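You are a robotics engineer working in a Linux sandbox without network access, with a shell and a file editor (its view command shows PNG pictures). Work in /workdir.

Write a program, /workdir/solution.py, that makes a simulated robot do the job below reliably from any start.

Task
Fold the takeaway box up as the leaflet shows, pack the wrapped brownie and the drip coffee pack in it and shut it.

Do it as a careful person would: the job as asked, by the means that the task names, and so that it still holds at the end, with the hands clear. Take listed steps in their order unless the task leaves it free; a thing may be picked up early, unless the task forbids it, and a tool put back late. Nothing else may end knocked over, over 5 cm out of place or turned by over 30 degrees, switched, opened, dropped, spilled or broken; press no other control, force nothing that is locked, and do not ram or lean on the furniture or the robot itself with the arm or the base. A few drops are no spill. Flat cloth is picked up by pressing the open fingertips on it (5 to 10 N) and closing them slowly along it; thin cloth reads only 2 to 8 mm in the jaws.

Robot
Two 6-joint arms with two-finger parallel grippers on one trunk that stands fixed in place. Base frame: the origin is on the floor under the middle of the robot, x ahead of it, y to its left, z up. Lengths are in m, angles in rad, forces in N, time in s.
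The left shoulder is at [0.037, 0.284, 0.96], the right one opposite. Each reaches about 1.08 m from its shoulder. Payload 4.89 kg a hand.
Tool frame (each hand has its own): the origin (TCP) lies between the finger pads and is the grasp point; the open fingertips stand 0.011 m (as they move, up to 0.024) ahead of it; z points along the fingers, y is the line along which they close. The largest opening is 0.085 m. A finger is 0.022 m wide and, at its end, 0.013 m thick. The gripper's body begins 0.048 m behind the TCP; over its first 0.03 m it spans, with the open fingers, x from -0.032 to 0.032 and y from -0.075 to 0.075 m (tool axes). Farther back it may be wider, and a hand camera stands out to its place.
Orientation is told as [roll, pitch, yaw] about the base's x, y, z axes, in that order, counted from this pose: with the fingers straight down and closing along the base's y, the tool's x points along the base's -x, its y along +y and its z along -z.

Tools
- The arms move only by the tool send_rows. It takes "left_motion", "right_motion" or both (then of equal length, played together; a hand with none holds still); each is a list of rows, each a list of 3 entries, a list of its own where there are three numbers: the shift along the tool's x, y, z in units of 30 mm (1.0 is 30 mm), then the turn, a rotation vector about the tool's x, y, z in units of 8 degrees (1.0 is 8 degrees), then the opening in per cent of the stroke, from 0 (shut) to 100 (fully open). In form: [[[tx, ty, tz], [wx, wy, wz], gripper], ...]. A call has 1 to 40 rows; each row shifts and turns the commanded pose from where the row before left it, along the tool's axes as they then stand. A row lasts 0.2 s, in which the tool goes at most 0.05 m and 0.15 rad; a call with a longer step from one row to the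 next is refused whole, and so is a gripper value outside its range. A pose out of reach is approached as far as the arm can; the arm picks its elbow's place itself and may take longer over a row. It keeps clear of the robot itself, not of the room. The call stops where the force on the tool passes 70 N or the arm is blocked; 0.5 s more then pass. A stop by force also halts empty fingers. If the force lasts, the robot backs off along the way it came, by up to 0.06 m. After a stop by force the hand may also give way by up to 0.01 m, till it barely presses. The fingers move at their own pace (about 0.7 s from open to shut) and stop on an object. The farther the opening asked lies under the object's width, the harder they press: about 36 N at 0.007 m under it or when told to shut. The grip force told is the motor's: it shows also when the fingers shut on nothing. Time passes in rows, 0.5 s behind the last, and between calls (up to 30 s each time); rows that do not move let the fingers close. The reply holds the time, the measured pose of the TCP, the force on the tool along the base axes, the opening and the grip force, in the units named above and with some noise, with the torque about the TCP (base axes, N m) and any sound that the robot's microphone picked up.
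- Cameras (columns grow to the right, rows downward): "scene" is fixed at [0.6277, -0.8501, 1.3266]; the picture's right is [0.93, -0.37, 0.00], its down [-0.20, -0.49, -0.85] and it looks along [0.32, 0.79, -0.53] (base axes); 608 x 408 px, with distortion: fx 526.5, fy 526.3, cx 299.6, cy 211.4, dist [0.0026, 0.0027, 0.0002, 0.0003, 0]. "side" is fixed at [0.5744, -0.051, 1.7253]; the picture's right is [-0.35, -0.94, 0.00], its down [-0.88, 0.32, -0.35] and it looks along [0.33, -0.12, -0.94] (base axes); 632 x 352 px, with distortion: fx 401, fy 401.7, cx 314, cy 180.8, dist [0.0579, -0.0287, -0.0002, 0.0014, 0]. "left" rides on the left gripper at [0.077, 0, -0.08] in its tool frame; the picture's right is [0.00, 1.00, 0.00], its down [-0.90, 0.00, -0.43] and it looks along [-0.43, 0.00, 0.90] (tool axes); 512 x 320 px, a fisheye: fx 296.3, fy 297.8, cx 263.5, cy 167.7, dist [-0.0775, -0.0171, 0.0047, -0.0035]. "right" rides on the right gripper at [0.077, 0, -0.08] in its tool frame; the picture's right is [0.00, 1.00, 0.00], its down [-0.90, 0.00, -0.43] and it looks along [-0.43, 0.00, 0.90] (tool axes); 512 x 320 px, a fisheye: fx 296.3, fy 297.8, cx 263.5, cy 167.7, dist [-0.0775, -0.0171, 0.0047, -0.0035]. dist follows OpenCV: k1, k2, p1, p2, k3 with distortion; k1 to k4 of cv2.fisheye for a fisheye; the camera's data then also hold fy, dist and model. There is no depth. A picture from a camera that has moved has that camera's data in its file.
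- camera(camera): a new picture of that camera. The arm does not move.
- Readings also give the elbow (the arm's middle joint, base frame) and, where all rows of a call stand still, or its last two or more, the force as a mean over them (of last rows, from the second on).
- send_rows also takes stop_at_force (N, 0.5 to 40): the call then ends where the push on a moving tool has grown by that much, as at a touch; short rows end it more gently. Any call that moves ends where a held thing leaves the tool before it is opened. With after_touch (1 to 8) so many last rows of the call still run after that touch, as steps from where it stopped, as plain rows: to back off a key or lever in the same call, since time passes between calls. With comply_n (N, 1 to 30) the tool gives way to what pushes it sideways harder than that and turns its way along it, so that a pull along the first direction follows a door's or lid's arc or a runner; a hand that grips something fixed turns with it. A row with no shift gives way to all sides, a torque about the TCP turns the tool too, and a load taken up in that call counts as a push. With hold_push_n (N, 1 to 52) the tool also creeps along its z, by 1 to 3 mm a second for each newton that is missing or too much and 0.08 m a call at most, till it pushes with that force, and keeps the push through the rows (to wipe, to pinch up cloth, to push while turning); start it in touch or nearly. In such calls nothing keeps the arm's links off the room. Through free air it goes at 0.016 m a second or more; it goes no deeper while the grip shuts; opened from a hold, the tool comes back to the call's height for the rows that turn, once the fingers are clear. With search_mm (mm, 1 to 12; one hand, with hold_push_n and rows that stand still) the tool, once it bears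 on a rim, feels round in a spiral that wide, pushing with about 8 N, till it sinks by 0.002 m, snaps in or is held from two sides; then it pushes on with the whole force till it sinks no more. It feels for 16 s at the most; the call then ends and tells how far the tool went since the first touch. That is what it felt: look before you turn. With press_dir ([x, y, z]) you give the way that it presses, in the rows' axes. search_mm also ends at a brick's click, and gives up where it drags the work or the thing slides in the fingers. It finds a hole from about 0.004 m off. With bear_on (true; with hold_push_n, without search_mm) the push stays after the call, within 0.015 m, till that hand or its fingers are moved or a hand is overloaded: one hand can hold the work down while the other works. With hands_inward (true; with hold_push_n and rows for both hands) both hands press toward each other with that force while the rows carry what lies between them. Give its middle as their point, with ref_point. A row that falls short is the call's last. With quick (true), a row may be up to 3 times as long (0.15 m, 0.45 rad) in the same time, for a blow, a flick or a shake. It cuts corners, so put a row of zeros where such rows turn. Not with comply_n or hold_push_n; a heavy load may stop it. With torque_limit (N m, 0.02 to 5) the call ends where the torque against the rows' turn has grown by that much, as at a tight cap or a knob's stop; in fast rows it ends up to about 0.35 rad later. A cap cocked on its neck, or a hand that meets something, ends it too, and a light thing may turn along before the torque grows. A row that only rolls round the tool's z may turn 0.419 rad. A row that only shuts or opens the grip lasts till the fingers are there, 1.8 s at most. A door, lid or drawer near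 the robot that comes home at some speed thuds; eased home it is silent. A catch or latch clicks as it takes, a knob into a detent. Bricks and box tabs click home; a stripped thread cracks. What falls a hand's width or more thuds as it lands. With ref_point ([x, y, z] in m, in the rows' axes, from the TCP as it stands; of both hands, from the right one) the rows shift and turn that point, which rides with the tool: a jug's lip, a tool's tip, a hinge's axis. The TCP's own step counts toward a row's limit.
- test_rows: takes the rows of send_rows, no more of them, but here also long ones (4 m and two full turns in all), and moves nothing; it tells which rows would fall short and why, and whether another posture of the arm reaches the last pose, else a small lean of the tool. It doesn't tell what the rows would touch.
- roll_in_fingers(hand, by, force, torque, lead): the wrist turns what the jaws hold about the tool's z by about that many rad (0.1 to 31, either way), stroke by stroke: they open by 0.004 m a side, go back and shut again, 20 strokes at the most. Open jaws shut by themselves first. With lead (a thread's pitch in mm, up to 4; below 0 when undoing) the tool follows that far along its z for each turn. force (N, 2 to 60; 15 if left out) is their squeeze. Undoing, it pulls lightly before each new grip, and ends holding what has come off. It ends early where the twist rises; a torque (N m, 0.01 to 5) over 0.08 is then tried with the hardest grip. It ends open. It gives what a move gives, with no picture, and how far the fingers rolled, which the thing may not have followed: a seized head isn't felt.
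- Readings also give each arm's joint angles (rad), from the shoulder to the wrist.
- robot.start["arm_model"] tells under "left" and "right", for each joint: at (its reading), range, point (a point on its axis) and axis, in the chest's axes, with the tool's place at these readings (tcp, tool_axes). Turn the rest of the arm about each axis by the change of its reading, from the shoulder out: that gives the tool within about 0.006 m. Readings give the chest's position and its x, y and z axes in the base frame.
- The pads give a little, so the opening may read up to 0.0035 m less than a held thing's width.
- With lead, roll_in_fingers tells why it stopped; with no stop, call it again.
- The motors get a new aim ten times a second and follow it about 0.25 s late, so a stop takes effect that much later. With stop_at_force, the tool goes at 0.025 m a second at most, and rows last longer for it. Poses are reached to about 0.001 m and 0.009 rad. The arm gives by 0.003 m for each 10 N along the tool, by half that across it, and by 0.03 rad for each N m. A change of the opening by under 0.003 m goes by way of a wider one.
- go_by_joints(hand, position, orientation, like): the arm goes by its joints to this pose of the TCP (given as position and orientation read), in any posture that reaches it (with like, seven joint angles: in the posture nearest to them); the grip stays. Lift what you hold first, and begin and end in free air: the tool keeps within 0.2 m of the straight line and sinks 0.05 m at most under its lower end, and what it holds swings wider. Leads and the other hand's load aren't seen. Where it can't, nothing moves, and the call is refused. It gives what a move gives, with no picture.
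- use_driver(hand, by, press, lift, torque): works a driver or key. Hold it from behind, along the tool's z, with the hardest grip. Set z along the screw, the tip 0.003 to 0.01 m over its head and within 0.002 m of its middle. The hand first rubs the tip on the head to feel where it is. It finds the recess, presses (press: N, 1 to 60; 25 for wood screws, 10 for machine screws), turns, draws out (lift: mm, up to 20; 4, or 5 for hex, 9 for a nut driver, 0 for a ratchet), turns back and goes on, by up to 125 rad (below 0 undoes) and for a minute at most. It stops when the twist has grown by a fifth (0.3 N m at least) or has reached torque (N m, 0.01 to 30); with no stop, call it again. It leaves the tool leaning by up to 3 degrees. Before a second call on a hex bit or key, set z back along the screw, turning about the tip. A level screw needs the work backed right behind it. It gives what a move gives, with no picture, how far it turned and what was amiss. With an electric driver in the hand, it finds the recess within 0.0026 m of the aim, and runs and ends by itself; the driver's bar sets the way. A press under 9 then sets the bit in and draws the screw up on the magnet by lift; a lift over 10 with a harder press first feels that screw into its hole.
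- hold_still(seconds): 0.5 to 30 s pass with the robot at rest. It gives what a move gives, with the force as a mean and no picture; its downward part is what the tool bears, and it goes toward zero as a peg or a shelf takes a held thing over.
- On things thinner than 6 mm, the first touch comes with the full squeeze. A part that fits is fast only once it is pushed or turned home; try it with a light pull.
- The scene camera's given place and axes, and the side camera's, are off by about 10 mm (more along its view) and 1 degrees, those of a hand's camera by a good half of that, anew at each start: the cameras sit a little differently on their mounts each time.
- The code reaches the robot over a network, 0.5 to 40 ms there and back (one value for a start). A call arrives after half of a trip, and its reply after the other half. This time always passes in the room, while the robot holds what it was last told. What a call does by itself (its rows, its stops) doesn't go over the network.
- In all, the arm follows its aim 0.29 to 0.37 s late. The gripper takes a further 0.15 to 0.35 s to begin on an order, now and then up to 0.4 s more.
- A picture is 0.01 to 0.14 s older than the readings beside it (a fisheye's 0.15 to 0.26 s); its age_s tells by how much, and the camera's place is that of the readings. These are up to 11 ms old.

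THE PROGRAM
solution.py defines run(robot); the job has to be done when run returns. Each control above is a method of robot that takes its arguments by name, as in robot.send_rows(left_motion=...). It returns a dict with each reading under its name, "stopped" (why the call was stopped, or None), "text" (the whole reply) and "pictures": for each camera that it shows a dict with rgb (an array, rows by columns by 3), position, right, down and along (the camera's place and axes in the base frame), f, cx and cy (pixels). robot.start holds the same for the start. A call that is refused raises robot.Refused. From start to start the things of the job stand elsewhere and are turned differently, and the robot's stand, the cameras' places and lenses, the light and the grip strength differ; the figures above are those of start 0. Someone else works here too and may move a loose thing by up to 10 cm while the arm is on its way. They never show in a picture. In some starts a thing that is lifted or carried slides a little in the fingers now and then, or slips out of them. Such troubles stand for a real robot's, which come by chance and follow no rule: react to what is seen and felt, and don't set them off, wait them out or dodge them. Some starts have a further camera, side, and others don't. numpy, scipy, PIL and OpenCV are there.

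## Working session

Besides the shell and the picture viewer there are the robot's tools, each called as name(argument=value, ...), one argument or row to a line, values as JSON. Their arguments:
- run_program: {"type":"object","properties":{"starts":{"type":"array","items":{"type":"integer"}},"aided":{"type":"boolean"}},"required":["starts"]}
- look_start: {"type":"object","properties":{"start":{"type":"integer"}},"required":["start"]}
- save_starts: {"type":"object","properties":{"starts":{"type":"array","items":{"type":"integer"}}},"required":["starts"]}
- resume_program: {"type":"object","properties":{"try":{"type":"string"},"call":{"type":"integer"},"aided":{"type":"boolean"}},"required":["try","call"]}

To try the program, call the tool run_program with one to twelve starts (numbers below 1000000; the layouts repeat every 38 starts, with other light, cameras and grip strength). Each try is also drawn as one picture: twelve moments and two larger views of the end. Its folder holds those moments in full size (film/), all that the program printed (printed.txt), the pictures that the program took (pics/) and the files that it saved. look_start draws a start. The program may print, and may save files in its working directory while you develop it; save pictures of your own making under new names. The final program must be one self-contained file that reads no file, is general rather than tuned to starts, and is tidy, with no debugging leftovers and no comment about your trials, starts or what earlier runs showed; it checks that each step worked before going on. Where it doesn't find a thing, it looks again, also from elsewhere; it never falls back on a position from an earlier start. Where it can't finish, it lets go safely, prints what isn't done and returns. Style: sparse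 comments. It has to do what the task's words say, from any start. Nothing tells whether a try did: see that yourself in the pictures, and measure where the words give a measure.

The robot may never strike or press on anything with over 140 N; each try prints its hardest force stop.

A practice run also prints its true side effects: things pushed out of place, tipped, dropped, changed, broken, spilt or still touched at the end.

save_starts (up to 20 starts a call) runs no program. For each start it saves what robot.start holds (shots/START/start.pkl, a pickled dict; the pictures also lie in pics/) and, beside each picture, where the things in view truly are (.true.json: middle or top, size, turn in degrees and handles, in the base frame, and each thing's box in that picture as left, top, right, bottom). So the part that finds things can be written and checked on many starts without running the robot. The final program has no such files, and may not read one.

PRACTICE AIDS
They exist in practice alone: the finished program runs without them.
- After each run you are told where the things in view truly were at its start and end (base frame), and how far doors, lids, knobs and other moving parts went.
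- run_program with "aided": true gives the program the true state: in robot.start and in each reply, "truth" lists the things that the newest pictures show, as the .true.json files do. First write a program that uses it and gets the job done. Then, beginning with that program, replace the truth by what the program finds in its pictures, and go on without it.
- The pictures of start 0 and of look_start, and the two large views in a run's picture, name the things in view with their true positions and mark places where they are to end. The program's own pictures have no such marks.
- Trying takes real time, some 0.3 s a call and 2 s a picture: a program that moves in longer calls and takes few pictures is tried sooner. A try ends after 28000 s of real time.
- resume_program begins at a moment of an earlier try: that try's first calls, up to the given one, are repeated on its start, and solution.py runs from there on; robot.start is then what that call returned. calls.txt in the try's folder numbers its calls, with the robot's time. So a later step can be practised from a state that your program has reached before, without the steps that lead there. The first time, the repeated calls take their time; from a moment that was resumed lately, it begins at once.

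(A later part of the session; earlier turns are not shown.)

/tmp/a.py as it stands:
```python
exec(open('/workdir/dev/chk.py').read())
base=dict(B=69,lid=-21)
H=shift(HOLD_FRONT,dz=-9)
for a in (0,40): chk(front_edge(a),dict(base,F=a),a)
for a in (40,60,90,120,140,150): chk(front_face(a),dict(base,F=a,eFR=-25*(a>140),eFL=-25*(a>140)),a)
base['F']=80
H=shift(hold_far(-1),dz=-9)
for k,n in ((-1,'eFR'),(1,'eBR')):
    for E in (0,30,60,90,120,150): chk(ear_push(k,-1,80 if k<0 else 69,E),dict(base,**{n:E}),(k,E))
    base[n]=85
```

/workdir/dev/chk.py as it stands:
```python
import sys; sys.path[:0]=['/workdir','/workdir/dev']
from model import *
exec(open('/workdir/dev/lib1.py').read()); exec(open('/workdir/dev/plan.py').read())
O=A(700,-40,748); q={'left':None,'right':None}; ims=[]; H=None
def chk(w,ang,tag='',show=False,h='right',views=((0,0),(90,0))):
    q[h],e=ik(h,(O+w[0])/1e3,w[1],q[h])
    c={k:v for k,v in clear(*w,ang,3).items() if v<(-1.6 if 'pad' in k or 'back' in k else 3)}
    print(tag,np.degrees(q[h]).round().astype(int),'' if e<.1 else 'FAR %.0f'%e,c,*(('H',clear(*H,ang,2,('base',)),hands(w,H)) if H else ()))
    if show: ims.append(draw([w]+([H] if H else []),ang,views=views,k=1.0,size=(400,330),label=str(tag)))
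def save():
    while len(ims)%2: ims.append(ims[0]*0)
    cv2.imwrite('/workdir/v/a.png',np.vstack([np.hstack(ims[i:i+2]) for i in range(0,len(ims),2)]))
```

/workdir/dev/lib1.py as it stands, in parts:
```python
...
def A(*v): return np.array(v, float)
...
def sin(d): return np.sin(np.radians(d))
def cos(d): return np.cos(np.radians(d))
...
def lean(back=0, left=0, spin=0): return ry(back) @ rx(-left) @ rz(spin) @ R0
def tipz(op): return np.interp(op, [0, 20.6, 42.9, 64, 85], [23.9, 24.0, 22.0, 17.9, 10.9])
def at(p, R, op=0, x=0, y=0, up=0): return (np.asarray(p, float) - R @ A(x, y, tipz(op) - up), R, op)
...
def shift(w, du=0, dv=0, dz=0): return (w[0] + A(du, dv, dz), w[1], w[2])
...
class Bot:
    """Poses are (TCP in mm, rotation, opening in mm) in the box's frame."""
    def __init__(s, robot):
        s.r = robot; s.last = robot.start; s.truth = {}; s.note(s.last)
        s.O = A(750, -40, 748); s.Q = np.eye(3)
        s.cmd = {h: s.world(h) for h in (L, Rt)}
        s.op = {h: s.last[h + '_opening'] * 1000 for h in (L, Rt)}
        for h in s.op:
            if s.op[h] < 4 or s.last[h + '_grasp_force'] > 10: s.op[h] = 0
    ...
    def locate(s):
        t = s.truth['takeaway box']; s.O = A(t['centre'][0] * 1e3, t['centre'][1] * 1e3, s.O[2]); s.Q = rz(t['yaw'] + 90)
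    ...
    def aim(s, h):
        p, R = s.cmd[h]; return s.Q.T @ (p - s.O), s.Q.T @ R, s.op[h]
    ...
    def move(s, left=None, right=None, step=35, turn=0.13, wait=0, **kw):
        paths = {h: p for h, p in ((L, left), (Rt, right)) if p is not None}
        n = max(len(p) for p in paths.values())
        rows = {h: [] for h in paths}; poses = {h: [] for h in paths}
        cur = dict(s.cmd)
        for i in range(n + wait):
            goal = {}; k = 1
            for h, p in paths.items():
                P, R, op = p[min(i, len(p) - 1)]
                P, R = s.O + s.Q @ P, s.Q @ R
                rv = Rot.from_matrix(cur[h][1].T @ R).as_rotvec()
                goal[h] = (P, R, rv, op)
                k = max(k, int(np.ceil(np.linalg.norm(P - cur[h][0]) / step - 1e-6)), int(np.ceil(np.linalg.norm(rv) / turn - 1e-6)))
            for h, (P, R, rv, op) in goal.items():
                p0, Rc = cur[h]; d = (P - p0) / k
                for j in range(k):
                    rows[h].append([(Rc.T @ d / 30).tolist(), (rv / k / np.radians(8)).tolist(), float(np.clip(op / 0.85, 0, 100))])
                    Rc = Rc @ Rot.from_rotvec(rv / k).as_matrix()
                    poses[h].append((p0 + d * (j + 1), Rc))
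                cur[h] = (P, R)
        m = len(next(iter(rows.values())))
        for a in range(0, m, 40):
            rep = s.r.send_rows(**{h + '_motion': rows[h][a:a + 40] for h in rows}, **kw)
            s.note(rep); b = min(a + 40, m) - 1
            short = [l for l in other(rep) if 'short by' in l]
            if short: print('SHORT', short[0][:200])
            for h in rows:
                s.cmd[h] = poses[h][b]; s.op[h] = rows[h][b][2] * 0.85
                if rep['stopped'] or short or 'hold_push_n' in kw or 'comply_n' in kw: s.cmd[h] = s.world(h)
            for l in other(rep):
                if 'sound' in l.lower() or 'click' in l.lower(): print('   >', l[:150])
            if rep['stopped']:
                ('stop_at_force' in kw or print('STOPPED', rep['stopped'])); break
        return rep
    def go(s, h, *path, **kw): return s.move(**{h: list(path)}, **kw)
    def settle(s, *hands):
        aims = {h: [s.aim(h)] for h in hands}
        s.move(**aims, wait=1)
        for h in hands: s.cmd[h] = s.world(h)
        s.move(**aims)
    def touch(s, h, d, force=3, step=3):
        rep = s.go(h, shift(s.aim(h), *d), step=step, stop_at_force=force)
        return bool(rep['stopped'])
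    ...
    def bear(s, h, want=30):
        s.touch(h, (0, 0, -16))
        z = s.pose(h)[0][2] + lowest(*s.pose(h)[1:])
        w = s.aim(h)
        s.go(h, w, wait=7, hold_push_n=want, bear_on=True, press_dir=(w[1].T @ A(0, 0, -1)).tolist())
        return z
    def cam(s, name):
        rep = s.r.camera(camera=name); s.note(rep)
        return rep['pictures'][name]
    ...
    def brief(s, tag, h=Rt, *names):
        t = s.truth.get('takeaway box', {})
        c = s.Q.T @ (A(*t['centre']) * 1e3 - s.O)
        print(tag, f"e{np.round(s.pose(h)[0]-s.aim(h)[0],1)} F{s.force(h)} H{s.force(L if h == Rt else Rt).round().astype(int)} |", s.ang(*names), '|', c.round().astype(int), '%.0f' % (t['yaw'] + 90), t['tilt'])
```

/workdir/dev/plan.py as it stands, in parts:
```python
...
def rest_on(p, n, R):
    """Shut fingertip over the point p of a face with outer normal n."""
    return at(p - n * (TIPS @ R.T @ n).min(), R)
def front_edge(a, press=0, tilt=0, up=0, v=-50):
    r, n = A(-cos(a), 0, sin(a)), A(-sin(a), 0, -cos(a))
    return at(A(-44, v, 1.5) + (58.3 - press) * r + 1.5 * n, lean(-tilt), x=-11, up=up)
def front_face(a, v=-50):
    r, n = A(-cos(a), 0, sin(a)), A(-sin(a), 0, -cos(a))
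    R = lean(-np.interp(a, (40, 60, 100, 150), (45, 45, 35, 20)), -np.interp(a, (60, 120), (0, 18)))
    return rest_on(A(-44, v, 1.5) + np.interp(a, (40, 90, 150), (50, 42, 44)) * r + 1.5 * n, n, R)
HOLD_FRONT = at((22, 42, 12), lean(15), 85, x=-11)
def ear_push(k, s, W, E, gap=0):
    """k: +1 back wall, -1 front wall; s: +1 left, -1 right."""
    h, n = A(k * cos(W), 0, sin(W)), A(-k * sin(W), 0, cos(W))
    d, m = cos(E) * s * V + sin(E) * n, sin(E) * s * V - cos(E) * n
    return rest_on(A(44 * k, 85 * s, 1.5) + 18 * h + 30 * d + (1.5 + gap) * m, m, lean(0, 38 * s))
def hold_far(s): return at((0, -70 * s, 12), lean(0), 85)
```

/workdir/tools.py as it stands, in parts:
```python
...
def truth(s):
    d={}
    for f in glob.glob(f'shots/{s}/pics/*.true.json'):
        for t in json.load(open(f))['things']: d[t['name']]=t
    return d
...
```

```bash
cd /workdir; python - <<'E'
s=open('dev/plan.py').read()
s=s.replace("HOLD_FRONT = at((22, 42, 12), lean(15), 85, x=-11)","HOLD_FRONT = at((36, 44, 12), lean(4), 85, x=-11)")
s=s.replace("m, lean(0, 38 * s))","m, lean(k * (90 - W) * max(0, 1 - E / 75), 42 * s))")
open('dev/plan.py','w').write(s)
E
python /tmp/a.py | cut -c1-200 | sed -n '6,11p;15,17p'
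cat > dev/e16.py <<'E'
def run(robot):
    b = Bot(robot); b.locate()
    b.go(L, shift(b.aim(L), dz=25), step=10)
    sc = shift(front_edge(0, -9), dz=8)
    b.move(left=[shift(HOLD_FRONT, dz=20), HOLD_FRONT], right=[shift(b.aim(Rt), du=-120, dz=30), shift(sc, dz=60, dv=-40), sc]); b.settle(L, Rt)
    b.bear(L, 40); b.locate()
    t = b.touch(Rt, (0, 0, -14)); dz = b.aim(Rt)[0][2] - front_edge(0)[0][2]; print(t, dz)
    P = lambda a: shift(front_edge(a, 5), dz=dz)
    b.go(Rt, P(0), step=3); b.brief('press')
    b.go(Rt, *[P(a) for a in (3, 8, 15, 25, 33, 40)], step=8); b.brief('40')
    b.go(Rt, P(30), shift(P(20), du=-12), front_edge(15, -10, 20, 7)); b.brief('off')
    b.go(Rt, front_edge(15, 3, 20, 7), front_edge(22, 3, 28, 7), front_edge(30, 2, 36, 7), front_edge(38, 2, 45, 7), step=5); b.brief('bite')
    for seg in ((45, 60, 75, 90), (105, 120, 135), (143, 150)):
        b.go(Rt, *[front_face(a) for a in seg], step=10); b.brief(f'{seg[-1]}')
    b.go(Rt, *[front_face(a) for a in (135, 120, 100, 80, 65)], step=15); b.brief('off')
    w = ear_push(-1, -1, 80, 0, 10)
    b.go(L, shift(b.aim(L), dz=20), step=10)
    b.move(left=[shift(hold_far(-1), dz=10), hold_far(-1)], right=[shift(b.aim(Rt), -20, -30, 10), shift(w, du=-10)]); b.settle(L, Rt)
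    b.bear(L, 35); b.locate(); b.cam('side')
    for k, n, e in ((-1, 'F', 'eFR'), (1, 'B', 'eBR')):
        W = b.truth[n]['now']
        w = ear_push(k, -1, W, -10, 6)
        b.go(Rt, shift(w, dv=-50, dz=30), w)
        for seg in ((0, 15, 30, 45, 60), (75, 90, 105, 120), (135, 150), (160,)):
            b.go(Rt, *[ear_push(k, -1, W + 6 * cos(E) - 5 * (E > 100), E) for E in seg], step=10); b.brief(f'{e} {seg[-1]}', Rt, n, e)
        b.go(Rt, *[ear_push(k, -1, W, E) for E in (135, 110, 90, 70)], shift(ear_push(k, -1, W, 70), dv=-55, dz=30)); b.brief('off')
E
cat dev/lib1.py dev/plan.py dev/e16.py > solution.py; tail -1 runs/021_start2/calls.txt
```

```text
120 [ 13  37 114 183  78  11]  {} H {'oL:pad+': 0.0} (32.4, 'cam')
140 [ 12  37 109 172  77  11]  {} H {'oL:pad+': 0.0} (22.6, 'fol-')
150 [ 12  38 106 167  76  11]  {} H {'oL:pad+': 0.0} (17.0, 'fol-')
(-1, 0) [ -5  37 115 158  47  -7]  {} H {'oL:pad+': -0.0} (108.8, 'fol-')
(-1, 30) [ -5  38 111 150  48  -7]  {} H {'oL:pad+': -0.0} (106.8, 'fol-')
(-1, 60) [ -4  39 105 143  48  -6]  {} H {'oL:pad+': -0.0} (97.8, 'fol-')
(1, 0) [ -3  55  69 100  49  -4]  {'wR:cpl+': -5.3} H {'oL:pad+': -0.0} (110.9, 'fol-')
(1, 30) [ -4  50  80 113  49  -5]  {} H {'oL:pad+': -0.0} (108.3, 'fol-')
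(1, 60) [ -4  45  89 127  48  -5]  {} H {'oL:pad+': -0.0} (98.8, 'fol-')
48 66.2 s camera
```

```bash
cd /workdir; sed -i 's/lean(k \* (90 - W) \* max(0, 1 - E \/ 75), 42 \* s)/lean(k * (90 - W) * 0.5 * max(0, 1 - E \/ 75), 44 * s)/' dev/plan.py; sed -i 's/ear_push(k, -1, W, -10, 6)/ear_push(k, -1, W, -8, 9)/' dev/e16.py; cat dev/lib1.py dev/plan.py dev/e16.py > solution.py
```

```text
(no output)
```

resume_program(
  try="021_start2",
  call=48,
  aided=true,
)

```text
start 2: the program ran to its end; ended at 126 s after 34 calls; force stops 0; side effects: takeaway box is still touched; takeaway box left side is still touched; picture: runs/022_start2/film.png
truly, at the start (base frame, m): takeaway box middle [0.75, -0.04, 0.749], turned -90.0 degrees; wrapped brownie middle [0.855, 0.251, 0.756], turned 109.0 degrees; takeaway box inside top [0.754, -0.04, 0.751], turned -90.0 degrees; drip coffee pack middle [0.904, -0.25, 0.756], turned -167.0 degrees; takeaway box left inner wall middle [0.75, 0.141, 0.749], turned to -0.0 degrees (shut 90.0, open 0.0); takeaway box left wall top middle [0.75, 0.11, 0.749], turned to -0.0 degrees (shut 90.0, open 0.0); takeaway box left front ear middle [0.679, 0.064, 0.749], turned to -0.0 degrees (shut 90.0, open 0.0); takeaway box right inner wall middle [0.75, -0.221, 0.749], turned to -0.0 degrees (shut 90.0, open 0.0); takeaway box left outer wall middle [0.75, 0.078, 0.749], turned to 0.0 degrees (shut 90.0, open 0.0); takeaway box right front ear middle [0.679, -0.144, 0.749], turned to -0.0 degrees (shut 90.0, open 0.0); takeaway box right wall top middle [0.75, -0.19, 0.749], turned to -0.0 degrees (shut 90.0, open 0.0); takeaway box right outer wall middle [0.75, -0.158, 0.749], turned to 0.0 degrees (shut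 90.0, open 0.0); takeaway box left back ear middle [0.821, 0.064, 0.749], turned to 0.0 degrees (shut 90.0, open 0.0); takeaway box right back ear middle [0.821, -0.144, 0.749], turned to 0.0 degrees (shut 90.0, open 0.0); takeaway box front wall middle [0.677, -0.04, 0.749], turned to 0.0 degrees (shut 90.0, open 0.0); takeaway box left lid wing middle [0.894, 0.058, 0.749], turned to 0.0 degrees (shut 90.0, open 0.0)
truly, at the end (base frame, m): takeaway box middle [0.692, -0.031, 0.749], turned -87.0 degrees; wrapped brownie middle [0.855, 0.251, 0.756], turned 109.0 degrees; takeaway box inside top [0.696, -0.031, 0.751], turned -87.0 degrees; drip coffee pack middle [0.904, -0.25, 0.756], turned -167.0 degrees; takeaway box left outer wall middle [0.685, 0.086, 0.749], turned to 0.0 degrees (shut 90.0, open 0.0); takeaway box left back ear middle [0.746, 0.076, 0.772], turned to -1.5 degrees (shut 90.0, open 0.0); takeaway box back wall middle [0.752, -0.028, 0.774], turned to 56.1 degrees (shut 90.0, open 0.0); takeaway box right inner wall middle [0.702, -0.212, 0.75], turned to 0.0 degrees (shut 90.0, open 0.0); takeaway box left front ear middle [0.628, 0.069, 0.773], turned to -0.5 degrees (shut 90.0, open 0.0); takeaway box right wall top middle [0.7, -0.181, 0.749], turned to 0.1 degrees (shut 90.0, open 0.0); takeaway box left wall top middle [0.684, 0.118, 0.749], turned to 0.2 degrees (shut 90.0, open 0.0); takeaway box front wall middle [0.633, -0.035, 0.774], turned to 57.9 degrees (shut 90.0, open 0.0); takeaway box right outer wall middle [0.699, -0.149, 0.749], turned to 0.0 degrees (shut 90.0, open 0.0); takeaway box right back ear middle [0.74, -0.116, 0.783], turned to 82.2 degrees (shut 90.0, open 0.0); takeaway box right lid wing middle [0.808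, -0.123, 0.821], turned to 0.4 degrees (shut 90.0, open 0.0); takeaway box right front ear middle [0.654, -0.121, 0.783], turned to 82.1 degrees (shut 90.0, open 0.0)
truly, parts that move: takeaway box left inner wall turns from 90 (shut) to 0 (open) degrees: -0 at the start, -0 to -0 on the way, 0 at the end; takeaway box left wall top turns from 90 (shut) to 0 (open) degrees: -0 at the start, -0 to 0.2 on the way, 0.2 at the end; takeaway box left front ear turns from 90 (shut) to 0 (open) degrees: -0 at the start, -11.8 to -0 on the way, -0.5 at the end; takeaway box right inner wall turns from 90 (shut) to 0 (open) degrees: -0 at the start, -0 to -0 on the way, 0 at the end; takeaway box left outer wall turns from 90 (shut) to 0 (open) degrees: 0 at the start, 0 to 0.7 on the way, 0 at the end; takeaway box right front ear turns from 90 (shut) to 0 (open) degrees: -0 at the start, -11.7 to 160.5 on the way, 82.1 at the end; takeaway box right wall top turns from 90 (shut) to 0 (open) degrees: -0 at the start, -0 to 0.1 on the way, 0.1 at the end; takeaway box right outer wall turns from 90 (shut) to 0 (open) degrees: 0 at the start, 0 to 0.3 on the way, 0 at the end
STOPPED stopped in row 3 (left hand): the held thing left the tool; the commanded pose is now the measured one
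False -6.000000000000021
press e[-2.4 -0.9 -1.4] F[-7.4 -3.1  0.7] H[-8  3 38] | B=68.1 eBL=-1.6 lid=-20.9 | [2 0 1] 1 0
40 e[-3.7 -0.9 -1.5] F[-8.7 -3.8 -0.7] H[-4  1 39] | F=31.1 B=68.1 oL=0.7 eBL=-1.6 lid=-20.9 | [ 3 -1  2] 2 1
off e[ 0.1 -0.1 -0.9] F[-0.3  1.3  0.4] H[-5  1 39] | F=10.9 B=68.0 eBL=-1.6 eBR=-1.6 lid=-20.9 | [ 3 -1  1] 2 0
bite e[-1.   0.6 -0.9] F[-3.9 -1.5 -2.2] H[-4  1 40] | F=29.9 B=67.9 oL=0.7 eBL=-1.6 lid=-20.9 | [ 4 -1  3] 2 2
90 e[-0.7 -0.5 -0.7] F[-4.3  1.9 -0.5] H[-5  0 40] | F=83.2 B=67.8 oL=0.6 eBL=-1.6 lid=-20.9 | [ 4 -1  2] 2 0
135 e[-0.5  0.8  0.2] F[-3.2  0.8  1.5] H[-4  1 40] | F=130.2 B=67.3 eBL=-1.6 eBR=-1.6 lid=-20.9 | [ 4 -1  1] 2 0
150 e[-2.6  0.5  3.1] F[-8.8 -1.2  6. ] H[-4  2 39] | F=141.2 B=67.2 eFL=-11.8 eFR=-11.7 eBL=-1.6 eBR=-1.6 lid=-20.9 | [ 4 -1  1] 2 0
off e[-0.5 -0.9 -2. ] F[-0.7  0.3 -1.4] H[-2  1 40] | F=70.9 B=67.2 eFL=-0.5 eFR=-0.5 eBL=-1.6 lid=-20.9 | [ 5 -1  1] 2 0
eFR 60 e[-0.9  0.8  1.3] F[-1.  -2.1 -0.7] H[-8  2 35] | F=85.9 eFR=53.6 | [1 0 1] 3 0
eFR 120 e[-1.6 -1.2  0.6] F[ 1.  -0.5  0.5] H[-6  1 35] | F=69.3 eFR=128.5 | [1 0 1] 3 0
eFR 150 e[-1.3 -0.2  1.9] F[ 0.8 -0.8  0.3] H[-7  2 34] | F=59.8 eFR=152.4 | [1 0 1] 3 0
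eFR 160 e[-0.2 -1.1  0.4] F[ 0.5 -1.3  0.3] H[-7  1 35] | F=58.1 eFR=160.5 | [1 0 1] 3 0
off e[ 0.1  0.6 -2. ] F[ 0.2  0.3 -0.1] H[-6  3 34] | F=57.9 B=64.8 eFL=-0.5 eFR=82.1 eBL=-1.5 eBR=-1.5 | [2 0 1] 3 0
eBR 60 e[-0.2 -0.5 -0.1] F[ 1.6 -0.9 -0.3] H[-6  0 33] | B=81.5 eBR=55.9 | [2 0 1] 3 0
eBR 120 e[ 0.  -1.2 -1.2] F[-0.7 -1.   0.6] H[-6  1 34] | B=68.9 eBR=125.4 | [2 0 1] 3 0
eBR 150 e[ 0.2  0.4 -1.2] F[-0.2 -0.7  0.9] H[-6  1 34] | B=58.5 eBR=151.8 | [2 0 1] 3 0
eBR 160 e[ 1.  -0.1 -1.6] F[-1.  -1.   1.3] H[-5  2 34] | B=56.1 eBR=161.6 | [2 0 1] 3 0
off e[ 0.4 -0.6  0.6] F[-0.5 -0.9  0. ] H[-4  2 33] | F=57.9 B=56.1 eFL=-0.5 eFR=82.1 eBL=-1.5 eBR=82.2 | [2 0 1] 3 0
```

```bash
cd /workdir; tail -1 runs/022_start2/calls.txt; python - <<'E'
s=open('dev/lib1.py').read()
s=s.replace("""            if rep['stopped']:
                ('stop_at""","""            if rep['stopped'] and 'held thing' in rep['stopped'] and not s.carrying:
                import re
                row = a + int(re.search(r'row (\\d+)', rep['stopped']).group(1)) - 1
                print('   (false loss)', rep['stopped'][:34])
                return s.move(**{h: p[min(index[row], len(p) - 1):] for h, p in paths.items()}, step=step, turn=turn, wait=wait, **kw)
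            if rep['stopped']:
                ('stop_at""")
s=s.replace("        cur = dict(s.cmd)\n","        cur = dict(s.cmd); index = []\n").replace("            for h, (P, R, rv, op) in goal.items():\n","            index += [i] * k\n            for h, (P, R, rv, op) in goal.items():\n")
s=s.replace("s.r = robot;","s.carrying = False; s.r = robot;")
open('dev/lib1.py','w').write(s)
E
cat > dev/e17.py <<'E'
def run(robot):
    b = Bot(robot); b.locate()
    def inside(a):
        r, n = A(-cos(a), 0, sin(a)), A(sin(a), 0, cos(a))
        return rest_on(A(-44, -30, 1.5) + 45 * r + 1.5 * n, n, lean(0, -15))
    b.go(Rt, shift(b.aim(Rt), dz=70), shift(front_face(45), -10, 0, 80), front_face(45))
    for top in (66, 75, 90):
        b.go(Rt, *[front_face(a) for a in np.arange(50, top + 1, 8)], front_face(top), step=10); b.brief(f'in {top}', Rt, 'F')
        b.go(Rt, *[front_face(a) for a in np.arange(top, 50, -8)], front_face(48), step=10); b.brief('off', Rt, 'F')
    b.go(Rt, shift(front_face(48), -10, 0, 60), shift(inside(100), dz=50), inside(100))
    for low in (60, 45, 25):
        b.go(Rt, *[inside(a) for a in np.arange(90, low, -8)], inside(low), step=10); b.brief(f'out {low}', Rt, 'F')
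        b.go(Rt, *[inside(a) for a in np.arange(low, 90, 10)], step=10); b.brief('off', Rt, 'F')
    b.go(Rt, shift(inside(90), dz=50), shift(front_face(45), -30, 0, 60), shift(front_edge(25, -15, 45, 10)), front_face(30))
    for top in (60, 90):
        b.go(Rt, *[front_face(a) for a in np.arange(34, top + 1, 8)], front_face(top), step=10); b.brief(f'in {top}', Rt, 'F')
        b.go(Rt, *[front_face(a) for a in np.arange(top, 34, -8)], step=10); b.brief('off', Rt, 'F')
E
cat dev/lib1.py dev/plan.py dev/e17.py > solution.py
```

```text
82 125.8 s send_rows
```

View /workdir/runs/022_start2/film.png

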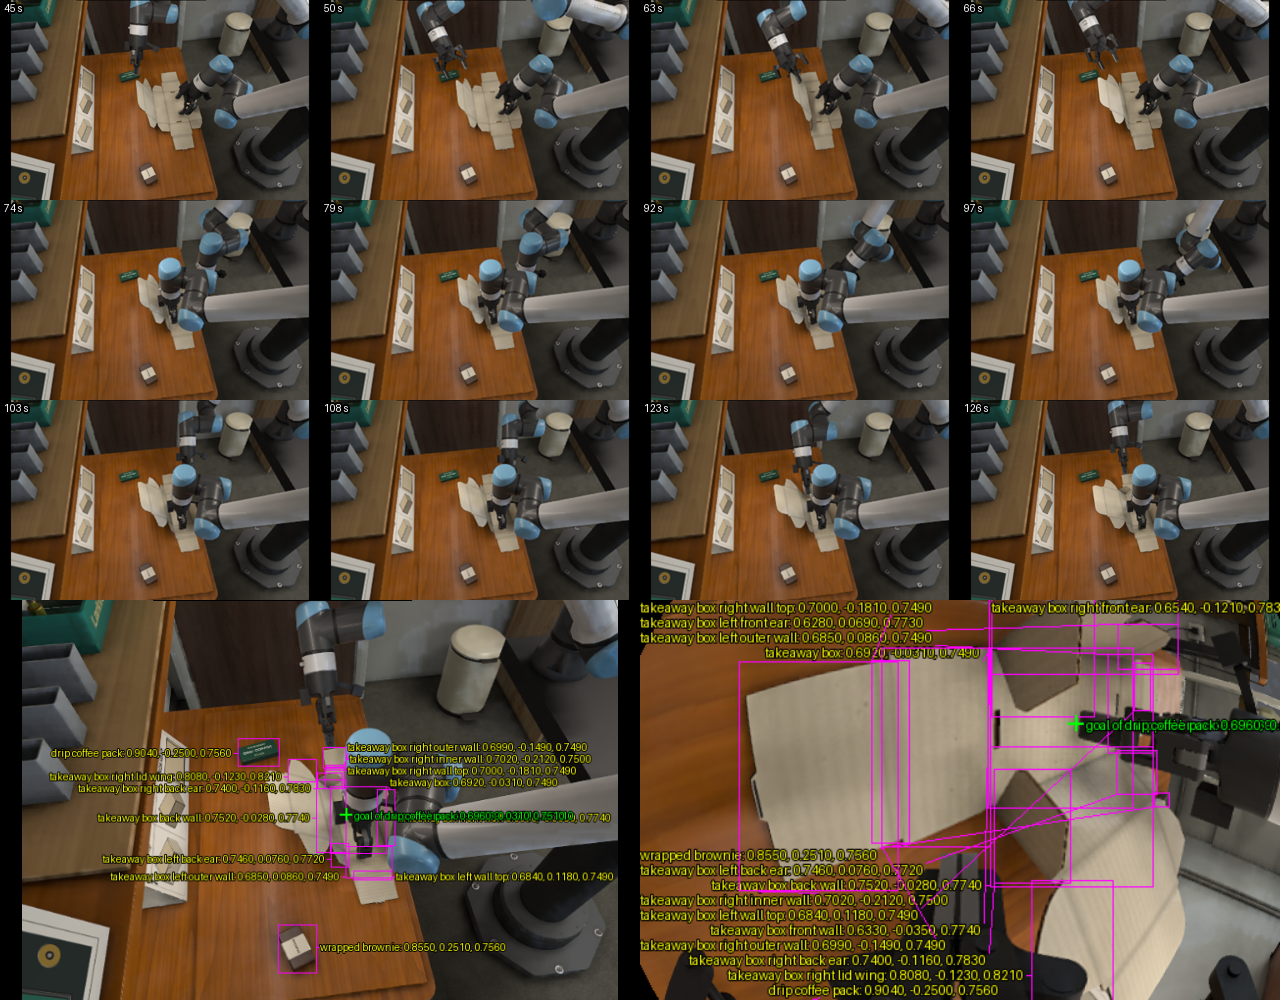

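resume_program(
  try="022_start2",
  call=82,
  aided=true,
)

```text
start 2: the program ran to its end; ended at 164 s after 19 calls; force stops 0; side effects: takeaway box is still touched; takeaway box left side is still touched; picture: runs/023_start2/film.png
truly, at the start (base frame, m): takeaway box middle [0.75, -0.04, 0.749], turned -90.0 degrees; wrapped brownie middle [0.855, 0.251, 0.756], turned 109.0 degrees; takeaway box inside top [0.754, -0.04, 0.751], turned -90.0 degrees; drip coffee pack middle [0.904, -0.25, 0.756], turned -167.0 degrees; takeaway box left inner wall middle [0.75, 0.141, 0.749], turned to -0.0 degrees (shut 90.0, open 0.0); takeaway box left wall top middle [0.75, 0.11, 0.749], turned to -0.0 degrees (shut 90.0, open 0.0); takeaway box left front ear middle [0.679, 0.064, 0.749], turned to -0.0 degrees (shut 90.0, open 0.0); takeaway box right inner wall middle [0.75, -0.221, 0.749], turned to -0.0 degrees (shut 90.0, open 0.0); takeaway box left outer wall middle [0.75, 0.078, 0.749], turned to 0.0 degrees (shut 90.0, open 0.0); takeaway box right front ear middle [0.679, -0.144, 0.749], turned to -0.0 degrees (shut 90.0, open 0.0); takeaway box right wall top middle [0.75, -0.19, 0.749], turned to -0.0 degrees (shut 90.0, open 0.0); takeaway box right outer wall middle [0.75, -0.158, 0.749], turned to 0.0 degrees (shut 90.0, open 0.0); takeaway box left back ear middle [0.821, 0.064, 0.749], turned to 0.0 degrees (shut 90.0, open 0.0); takeaway box right back ear middle [0.821, -0.144, 0.749], turned to 0.0 degrees (shut 90.0, open 0.0); takeaway box front wall middle [0.677, -0.04, 0.749], turned to 0.0 degrees (shut 90.0, open 0.0); takeaway box left lid wing middle [0.894, 0.058, 0.749], turned to 0.0 degrees (shut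 90.0, open 0.0)
truly, at the end (base frame, m): takeaway box middle [0.694, -0.033, 0.749], turned -87.0 degrees; wrapped brownie middle [0.856, 0.251, 0.756], turned 109.0 degrees; takeaway box inside top [0.698, -0.032, 0.751], turned -87.0 degrees; drip coffee pack middle [0.905, -0.25, 0.756], turned -167.0 degrees; takeaway box left outer wall middle [0.688, 0.085, 0.749], turned to -0.0 degrees (shut 90.0, open 0.0); takeaway box left back ear middle [0.748, 0.074, 0.772], turned to -1.5 degrees (shut 90.0, open 0.0); takeaway box front wall middle [0.639, -0.036, 0.776], turned to 65.6 degrees (shut 90.0, open 0.0); takeaway box back wall middle [0.754, -0.029, 0.774], turned to 57.6 degrees (shut 90.0, open 0.0); takeaway box left front ear middle [0.633, 0.068, 0.774], turned to -0.5 degrees (shut 90.0, open 0.0); takeaway box right front ear middle [0.661, -0.121, 0.782], turned to 84.4 degrees (shut 90.0, open 0.0); takeaway box left wall top middle [0.686, 0.117, 0.749], turned to 0.2 degrees (shut 90.0, open 0.0); takeaway box left inner wall middle [0.684, 0.148, 0.75], turned to 0.0 degrees (shut 90.0, open 0.0); takeaway box left lid wing middle [0.798, 0.071, 0.823], turned to -0.0 degrees (shut 90.0, open 0.0); takeaway box lid middle [0.804, -0.027, 0.824], turned to -21.4 degrees (shut 90.0, open 0.0); takeaway box right outer wall middle [0.701, -0.15, 0.749], turned to 0.0 degrees (shut 90.0, open 0.0); box board middle [0.836, -0.04, 0.744], turned -90.0 degrees
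truly, parts that move: takeaway box left inner wall turns from 90 (shut) to 0 (open) degrees: -0 at the start, -0 to -0 on the way, 0 at the end; takeaway box left wall top turns from 90 (shut) to 0 (open) degrees: -0 at the start, -0 to 0.2 on the way, 0.2 at the end; takeaway box left front ear turns from 90 (shut) to 0 (open) degrees: -0 at the start, -11.8 to 0.1 on the way, -0.5 at the end; takeaway box right inner wall turns from 90 (shut) to 0 (open) degrees: -0 at the start, -0 to -0 on the way, 0 at the end; takeaway box left outer wall turns from 90 (shut) to 0 (open) degrees: 0 at the start, 0 to 0.8 on the way, -0 at the end; takeaway box right front ear turns from 90 (shut) to 0 (open) degrees: -0 at the start, -11.8 to 165.3 on the way, 84.4 at the end; takeaway box right wall top turns from 90 (shut) to 0 (open) degrees: -0 at the start, -0 to 0.1 on the way, 0.1 at the end; takeaway box right outer wall turns from 90 (shut) to 0 (open) degrees: 0 at the start, 0 to 0.3 on the way, 0 at the end
in 66 e[-1.7  2.1 -0.2] F[-0.1  0.3  0.8] H[-4  1 34] | F=63.5 | [1 0 1] 3 0
off e[-1.2  1.2 -0.7] F[ 0.3  0.5 -1. ] H[-4  2 34] | F=63.5 | [1 0 1] 3 0
in 75 e[-1.1  1.6 -1.1] F[-0.  -0.4 -0.9] H[-4  1 34] | F=72.4 | [1 0 1] 3 0
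off e[-1.2  0.5 -0.4] F[-0.1  0.6  0.4] H[-4  0 34] | F=71.1 | [1 0 1] 3 0
in 90 e[-0.5  0.6 -0.5] F[-0.5 -0.3 -1.5] H[-4  1 33] | F=88.1 | [1 0 1] 3 0
off e[-1.3  2.3 -0.9] F[0.4 0.4 0.2] H[-3  1 34] | F=71.1 | [1 0 1] 3 0
out 60 e[-0.4  0.4 -0.5] F[0.  0.6 0.2] H[-2  2 33] | F=57.9 | [1 0 1] 3 0
off e[-0.5  0.5  0.1] F[ 0.1  1.1 -0.9] H[-3  1 33] | F=57.9 | [1 0 1] 3 0
out 45 e[-0.8  1.  -1.9] F[-0.2  0.3  0.7] H[-2  2 33] | F=42.1 | [1 0 1] 3 0
off e[-1.7  1.4 -2. ] F[-0.7  0.4 -0.2] H[-4  2 34] | F=54.5 | [1 0 1] 3 0
out 25 e[-1.3  0.3 -1.2] F[1.1 0.8 0.6] H[-2  3 33] | F=22.9 | [1 0 1] 3 0
off e[-1.5 -1.2  0.3] F[-0.7 -0.6  0. ] H[-2  1 33] | F=49.0 | [1 0 1] 3 0
in 60 e[-2.4 -0.1 -0.9] F[-0.7 -0.2  1.1] H[-2  2 35] | F=55.7 | [1 0 1] 3 0
off e[-1.7  0.6 -0.3] F[-0.4 -1.6  1.1] H[-3  2 35] | F=55.7 | [1 0 1] 3 0
in 90 e[-1.3  1.   0.3] F[-0.9  0.1  0.4] H[-2  2 35] | F=86.4 | [ 1 -1  1] 3 0
off e[-1.3  1.  -1.5] F[ 0.3 -0.  -0.6] H[-2  2 34] | F=65.6 | [ 1 -1  1] 3 0
```

```bash
cd /workdir; tail -1 runs/023_start2/calls.txt; cat >> dev/plan.py <<'E'
def side_frame(s, o, t, i):
    d = lambda a: A(0, s * cos(a), sin(a))
    return A(0, 88 * s, 1.5) + 58.3 * d(o) + 6.7 * d(o + t), d(o + t + i), d(o + t + i - 90)
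def side_edge(s, a, press=0):
    p, r, n = side_frame(s, 0, 0, a)
    return at(p + (59 - press) * r + 1.5 * n, lean(), y=-6.35 * s)
FINGER = A(*[(a * x, y, z) for a in (1, -1) for x, y, z in ((11, 0, 0), (11, 6.35, 0), (9, 13, -4))]) - A(0, 3, 0)
def side_face(s, o, t, i, r, tilt, op):
    p, d, n = side_frame(s, o, t, i); R = lean(0, s * tilt)
    p = p + r * d + 1.5 * n
    return at(p - n * (FINGER * A(1, -s, 1) @ R.T @ n).min(), R, op, y=-s * (op / 2 + 3))
def side_grip(s, op, outer, z, tilt):
    return at((0, s * outer, z), lean(0, s * tilt), op, y=s * op / 2)
E
cat > /tmp/a.py <<'E'
exec(open('/workdir/dev/chk.py').read())
base=dict(B=69,lid=-21,F=71,eFR=84,eBR=84)
H=shift(hold_far(-1),dz=-9)
for o,t,i,r,l,op in ((0,0,27,52,35,0),(20,10,35,44,42,0),(45,22,38,38,40,0),(70,35,42,36,35,48),(90,45,50,36,30,48),(90,60,65,40,20,48)):
    w=side_face(-1,o,t,i,r,l,op); chk(w,dict(base,oR=o,tR=t,iR=i),(o,t,i),True,views=((0,0),(90,0))); print('   outer tip',w[0]+w[1]@A(0,-op/2,tipz(op)))
save()
E
python /tmp/a.py
```

```text
101 163.8 s send_rows
(0, 0, 27) [-10  40 100 132  56 -12]  {'iR:back+': -2.8} H {'oL:pad+': -0.0} (188.4, 'cpl-')
   outer tip [   0.  -207.3   12.5]
(20, 10, 35) [-10  37  99 127  49 -13]  {} H {'oL:pad+': -0.0} (165.0, 'fol-')
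   outer tip [   0.  -178.4   58.5]
(45, 22, 38) [ -5  35  98 129  50  -6]  {} H {'oL:pad+': -0.0} (115.6, 'cpl-')
   outer tip [   0.  -128.1   84.7]
(70, 35, 42) [  0  37  97 133  55   0]  {} H {'oL:pad+': -0.0} (65.8, 'cpl-')
   outer tip [   0.  -118.7   54.5]
(90, 45, 50) [  4  39  95 136  60   5]  {} H {'oL:pad+': -0.0} (30.2, 'cpl-')
   outer tip [  0.  -91.3  39.1]
(90, 60, 65) [  7  40  92 135  70   8]  {} H {'oL:pad+': -0.0} (23.1, 'cpl-')
   outer tip [  0.  -95.1  26. ]
```

View /workdir/v/a.png

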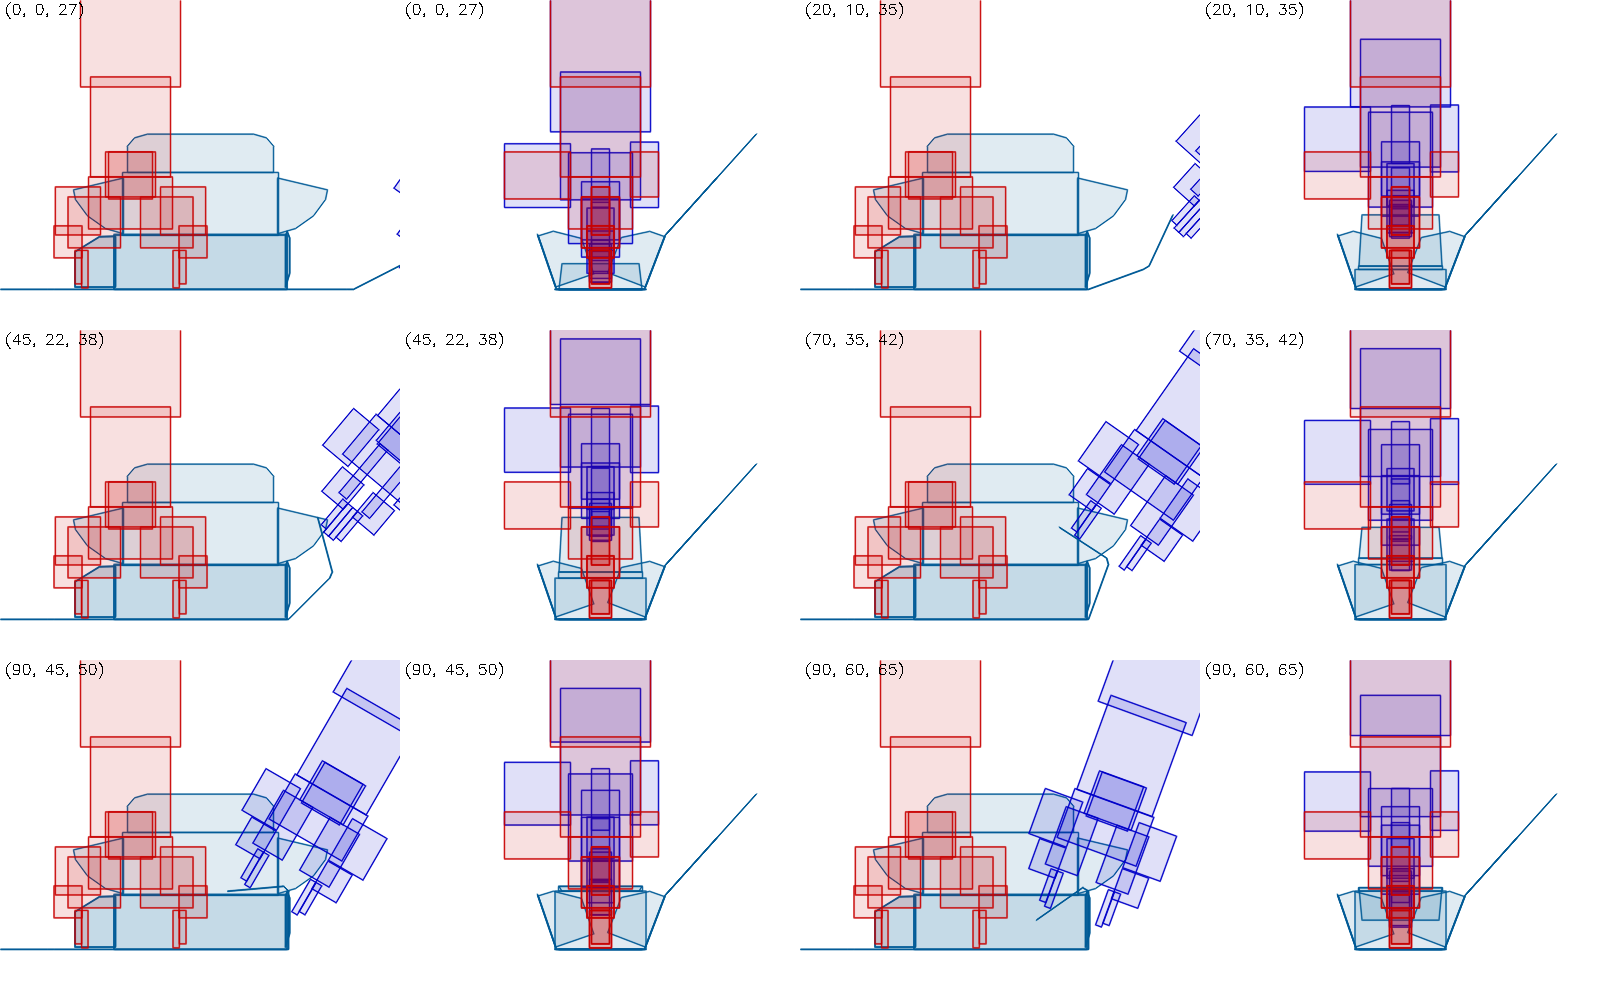

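```bash
cd /workdir; cat > dev/e18.py <<'E'
def run(robot):
    b = Bot(robot); b.locate(); s = -1; N = ('oR', 'tR', 'iR', 'F', 'B', 'eFR', 'eBR')
    sc = shift(side_edge(s, 0, -9), dz=10)
    b.go(Rt, shift(b.aim(Rt), -20, -20, 10), shift(sc, -60, 0, 40), sc); b.settle(Rt)
    t = b.touch(Rt, (0, 0, -16)); dz = b.aim(Rt)[0][2] - side_edge(s, 0)[0][2]; print(t, dz)
    P = lambda a: shift(side_edge(s, a, 5), dz=dz)
    b.go(Rt, P(0), step=3); b.brief('press', Rt, *N[:3])
    b.go(Rt, *[P(a) for a in (3, 8, 15, 25, 33, 40, 48, 56)], step=8); b.brief('56', Rt, *N[:3])
    w = side_face(s, 0, 0, 26, 52, 35, 0)
    b.go(Rt, P(45), P(35), shift(P(28), dv=14 * s), shift(w, dv=22 * s, dz=-2)); b.cam('right'); b.brief('off', Rt, *N[:3])
    b.go(Rt, shift(w, dz=-2), side_face(s, 5, 3, 32, 50, 38, 0), side_face(s, 20, 10, 35, 44, 42, 0), step=8); b.brief('65', Rt, *N[:3])
    b.go(Rt, side_face(s, 32, 16, 37, 41, 42, 0), side_face(s, 45, 22, 38, 38, 40, 0), step=10); b.brief('105', Rt, *N[:3])
    b.go(Rt, side_face(s, 50, 25, 39, 38, 40, 48), step=5, wait=2); b.brief('open', Rt, *N[:3])
    for k in ((70, 35, 42, 36, 35), (90, 45, 50, 36, 30), (90, 60, 65, 40, 20)):
        b.go(Rt, side_face(s, *k, 48), step=8); b.brief(str(k[:3]), Rt, *N)
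    for op, z, l in ((32, 24, 10), (20, 23, 4), (0, 23, 0)):
        w = side_grip(s, max(op, 9.7), 90.5 if op else 89.5, z, l)
        b.go(Rt, (w[0], w[1], op), step=5, wait=3); b.brief(f'op {op}', Rt, *N); print('   ', b.last['right_opening'], b.last['right_grasp_force'])
    b.go(Rt, shift(b.aim(Rt), dz=-3), step=2, wait=2); b.brief('down', Rt, *N)
    w = b.aim(Rt); b.go(Rt, (w[0], w[1], 40), wait=3); b.brief('open', Rt, *N)
    b.go(Rt, shift(b.aim(Rt), dz=70)); b.cam('right'); b.brief('off', Rt, *N)
E
cat dev/lib1.py dev/plan.py dev/e18.py > solution.py
```

```text
(no output)
```

resume_program(
  try="023_start2",
  call=101,
  aided=true,
)

```text
start 2: the program ran to its end; ended at 198 s after 21 calls; force stops 0; side effects: takeaway box is still touched; takeaway box left side is still touched; picture: runs/024_start2/film.png
truly, at the start (base frame, m): takeaway box middle [0.75, -0.04, 0.749], turned -90.0 degrees; wrapped brownie middle [0.855, 0.251, 0.756], turned 109.0 degrees; takeaway box inside top [0.754, -0.04, 0.751], turned -90.0 degrees; drip coffee pack middle [0.904, -0.25, 0.756], turned -167.0 degrees; takeaway box left inner wall middle [0.75, 0.141, 0.749], turned to -0.0 degrees (shut 90.0, open 0.0); takeaway box left wall top middle [0.75, 0.11, 0.749], turned to -0.0 degrees (shut 90.0, open 0.0); takeaway box left front ear middle [0.679, 0.064, 0.749], turned to -0.0 degrees (shut 90.0, open 0.0); takeaway box right inner wall middle [0.75, -0.221, 0.749], turned to -0.0 degrees (shut 90.0, open 0.0); takeaway box left outer wall middle [0.75, 0.078, 0.749], turned to 0.0 degrees (shut 90.0, open 0.0); takeaway box right front ear middle [0.679, -0.144, 0.749], turned to -0.0 degrees (shut 90.0, open 0.0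); takeaway box right wall top middle [0.75, -0.19, 0.749], turned to -0.0 degrees (shut 90.0, open 0.0); takeaway box right outer wall middle [0.75, -0.158, 0.749], turned to 0.0 degrees (shut 90.0, open 0.0); takeaway box left back ear middle [0.821, 0.064, 0.749], turned to 0.0 degrees (shut 90.0, open 0.0); takeaway box right back ear middle [0.821, -0.144, 0.749], turned to 0.0 degrees (shut 90.0, open 0.0); takeaway box front wall middle [0.677, -0.04, 0.749], turned to 0.0 degrees (shut 90.0, open 0.0); takeaway box left lid wing middle [0.894, 0.058, 0.749], turned to 0.0 degrees (shut 90.0, open 0.0)
truly, at the end (base frame, m): takeaway box middle [0.695, -0.033, 0.749], turned -87.0 degrees; wrapped brownie middle [0.856, 0.25, 0.756], turned 109.0 degrees; takeaway box inside top [0.699, -0.033, 0.751], turned -87.0 degrees; drip coffee pack middle [0.905, -0.251, 0.756], turned -167.0 degrees; takeaway box left outer wall middle [0.688, 0.084, 0.749], turned to -0.0 degrees (shut 90.0, open 0.0); takeaway box left back ear middle [0.748, 0.074, 0.772], turned to -1.5 degrees (shut 90.0, open 0.0); takeaway box back wall middle [0.754, -0.03, 0.774], turned to 57.6 degrees (shut 90.0, open 0.0); takeaway box left front ear middle [0.634, 0.068, 0.774], turned to -0.5 degrees (shut 90.0, open 0.0); takeaway box right front ear middle [0.661, -0.122, 0.782], turned to 84.5 degrees (shut 90.0, open 0.0); takeaway box right back ear middle [0.742, -0.118, 0.783], turned to 81.6 degrees (shut 90.0, open 0.0); takeaway box front wall middle [0.639, -0.036, 0.776], turned to 65.5 degrees (shut 90.0, open 0.0); takeaway box left wall top middle [0.686, 0.117, 0.749], turned to 0.3 degrees (shut 90.0, open 0.0); takeaway box right lid wing middle [0.809, -0.125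, 0.823], turned to 0.5 degrees (shut 90.0, open 0.0); takeaway box right outer wall middle [0.701, -0.15, 0.749], turned to 0.0 degrees (shut 90.0, open 0.0); takeaway box left inner wall middle [0.685, 0.148, 0.75], turned to 0.0 degrees (shut 90.0, open 0.0); takeaway box left lid wing middle [0.798, 0.071, 0.823], turned to -0.0 degrees (shut 90.0, open 0.0)
truly, parts that move: takeaway box left inner wall turns from 90 (shut) to 0 (open) degrees: -0 at the start, -0 to -0 on the way, 0 at the end; takeaway box left wall top turns from 90 (shut) to 0 (open) degrees: -0 at the start, -0 to 0.3 on the way, 0.3 at the end; takeaway box left front ear turns from 90 (shut) to 0 (open) degrees: -0 at the start, -0.5 to -0 on the way, -0.5 at the end; takeaway box right inner wall turns from 90 (shut) to 0 (open) degrees: -0 at the start, -0 to -0 on the way, -0 at the end; takeaway box left outer wall turns from 90 (shut) to 0 (open) degrees: 0 at the start, 0 to 0 on the way, -0 at the end; takeaway box right front ear turns from 90 (shut) to 0 (open) degrees: -0 at the start, -0 to 91.5 on the way, 84.5 at the end; takeaway box right wall top turns from 90 (shut) to 0 (open) degrees: -0 at the start, -0 to 0.1 on the way, -0 at the end; takeaway box right outer wall turns from 90 (shut) to 0 (open) degrees: 0 at the start, 0 to 0 on the way, 0 at the end
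True -0.09999999999993392
press e[-1.2 -0.9  2.8] F[ 0.2 -3.2  4.9] H[-2  2 35] | oR=0.0 iR=-0.0 tR=-0.0 | [0 0 1] 3 0
56 e[-0.6  0.7  1.3] F[-0.3  0.7  0.1] H[-1  2 35] | oR=0.0 iR=-0.0 tR=-0.0 | [0 0 1] 3 0
off e[ 0.1 -0.3  0.2] F[ 0.4 -0.5  0. ] H[-1  3 35] | oR=0.0 iR=-0.0 tR=-0.0 | [1 0 1] 3 0
65 e[ 0.7 -0.2  0.3] F[ 0.9 -0.1  0.5] H[ 0  1 35] | oR=0.0 iR=-0.0 tR=-0.0 | [1 0 1] 3 0
105 e[-0.6 -1.1  0.2] F[ 0.4  0.5 -0.3] H[-1  1 35] | oR=0.0 iR=-0.0 tR=-0.0 | [1 0 1] 3 0
open e[-0.2  0.6 -0.5] F[ 0.6  0.4 -0.1] H[ 0  1 36] | oR=0.0 iR=-0.0 tR=-0.0 | [1 0 1] 3 0
(70, 35, 42) e[-0.8 -1.8  1.2] F[-0.9  0.2  0.5] H[ 0  1 36] | F=65.5 B=57.6 eFR=84.4 oR=0.0 iR=-0.0 tR=-0.0 eBR=81.6 | [1 0 1] 3 0
(90, 45, 50) e[-1.6 -1.4  1.8] F[-0.3  0.   1.3] H[-1  2 34] | F=65.5 B=57.6 eFR=84.4 oR=0.0 iR=-0.0 tR=-0.0 eBR=81.6 | [1 0 1] 3 0
(90, 60, 65) e[-2.5 -1.   1.2] F[0.4 0.6 0.2] H[ 0  1 35] | F=65.5 B=57.6 eFR=84.4 oR=0.0 iR=-0.0 tR=-0.0 eBR=81.6 | [1 0 1] 3 0
op 32 e[-2.3 -0.6  1.3] F[ 0.9 -0.9 -0.1] H[-1  1 34] | F=65.5 B=57.6 eFR=84.4 oR=0.0 iR=-0.0 tR=-0.0 eBR=81.6 | [1 0 1] 3 0
    0.0319 0.1
op 20 e[-1.5 -0.5  1.2] F[ 0.5 -0.1  0.4] H[ 0  1 35] | F=65.5 B=57.6 eFR=84.5 oR=0.0 iR=-0.0 tR=-0.0 eBR=81.6 | [1 0 1] 3 0
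    0.0199 0.0
op 0 e[-1.1  0.4  1.5] F[-0.7  0.9 -0.3] H[-1  2 34] | F=65.4 B=57.6 eFR=91.5 oR=0.0 iR=-0.0 tR=-0.0 eBR=81.6 | [1 0 1] 3 0
    0.0028 28.7
down e[-0.8  0.3  4.1] F[ 1.1 -0.2  4.4] H[-1  1 35] | F=66.1 B=57.6 eFR=91.2 oR=0.0 iR=-0.0 tR=-0.0 eBR=81.6 | [1 0 1] 3 0
open e[-0.9 -0.   4.2] F[-0.8 -0.5  1. ] H[-1  1 35] | F=65.5 B=57.6 eFR=84.5 oR=0.0 iR=-0.0 tR=-0.0 eBR=81.6 | [1 0 1] 3 0
off e[2.5 1.9 0.5] F[-0.2  0.1  0.2] H[ 0  2 34] | F=65.5 B=57.6 eFR=84.5 oR=0.0 eBR=81.6 | [1 0 1] 3 0
```

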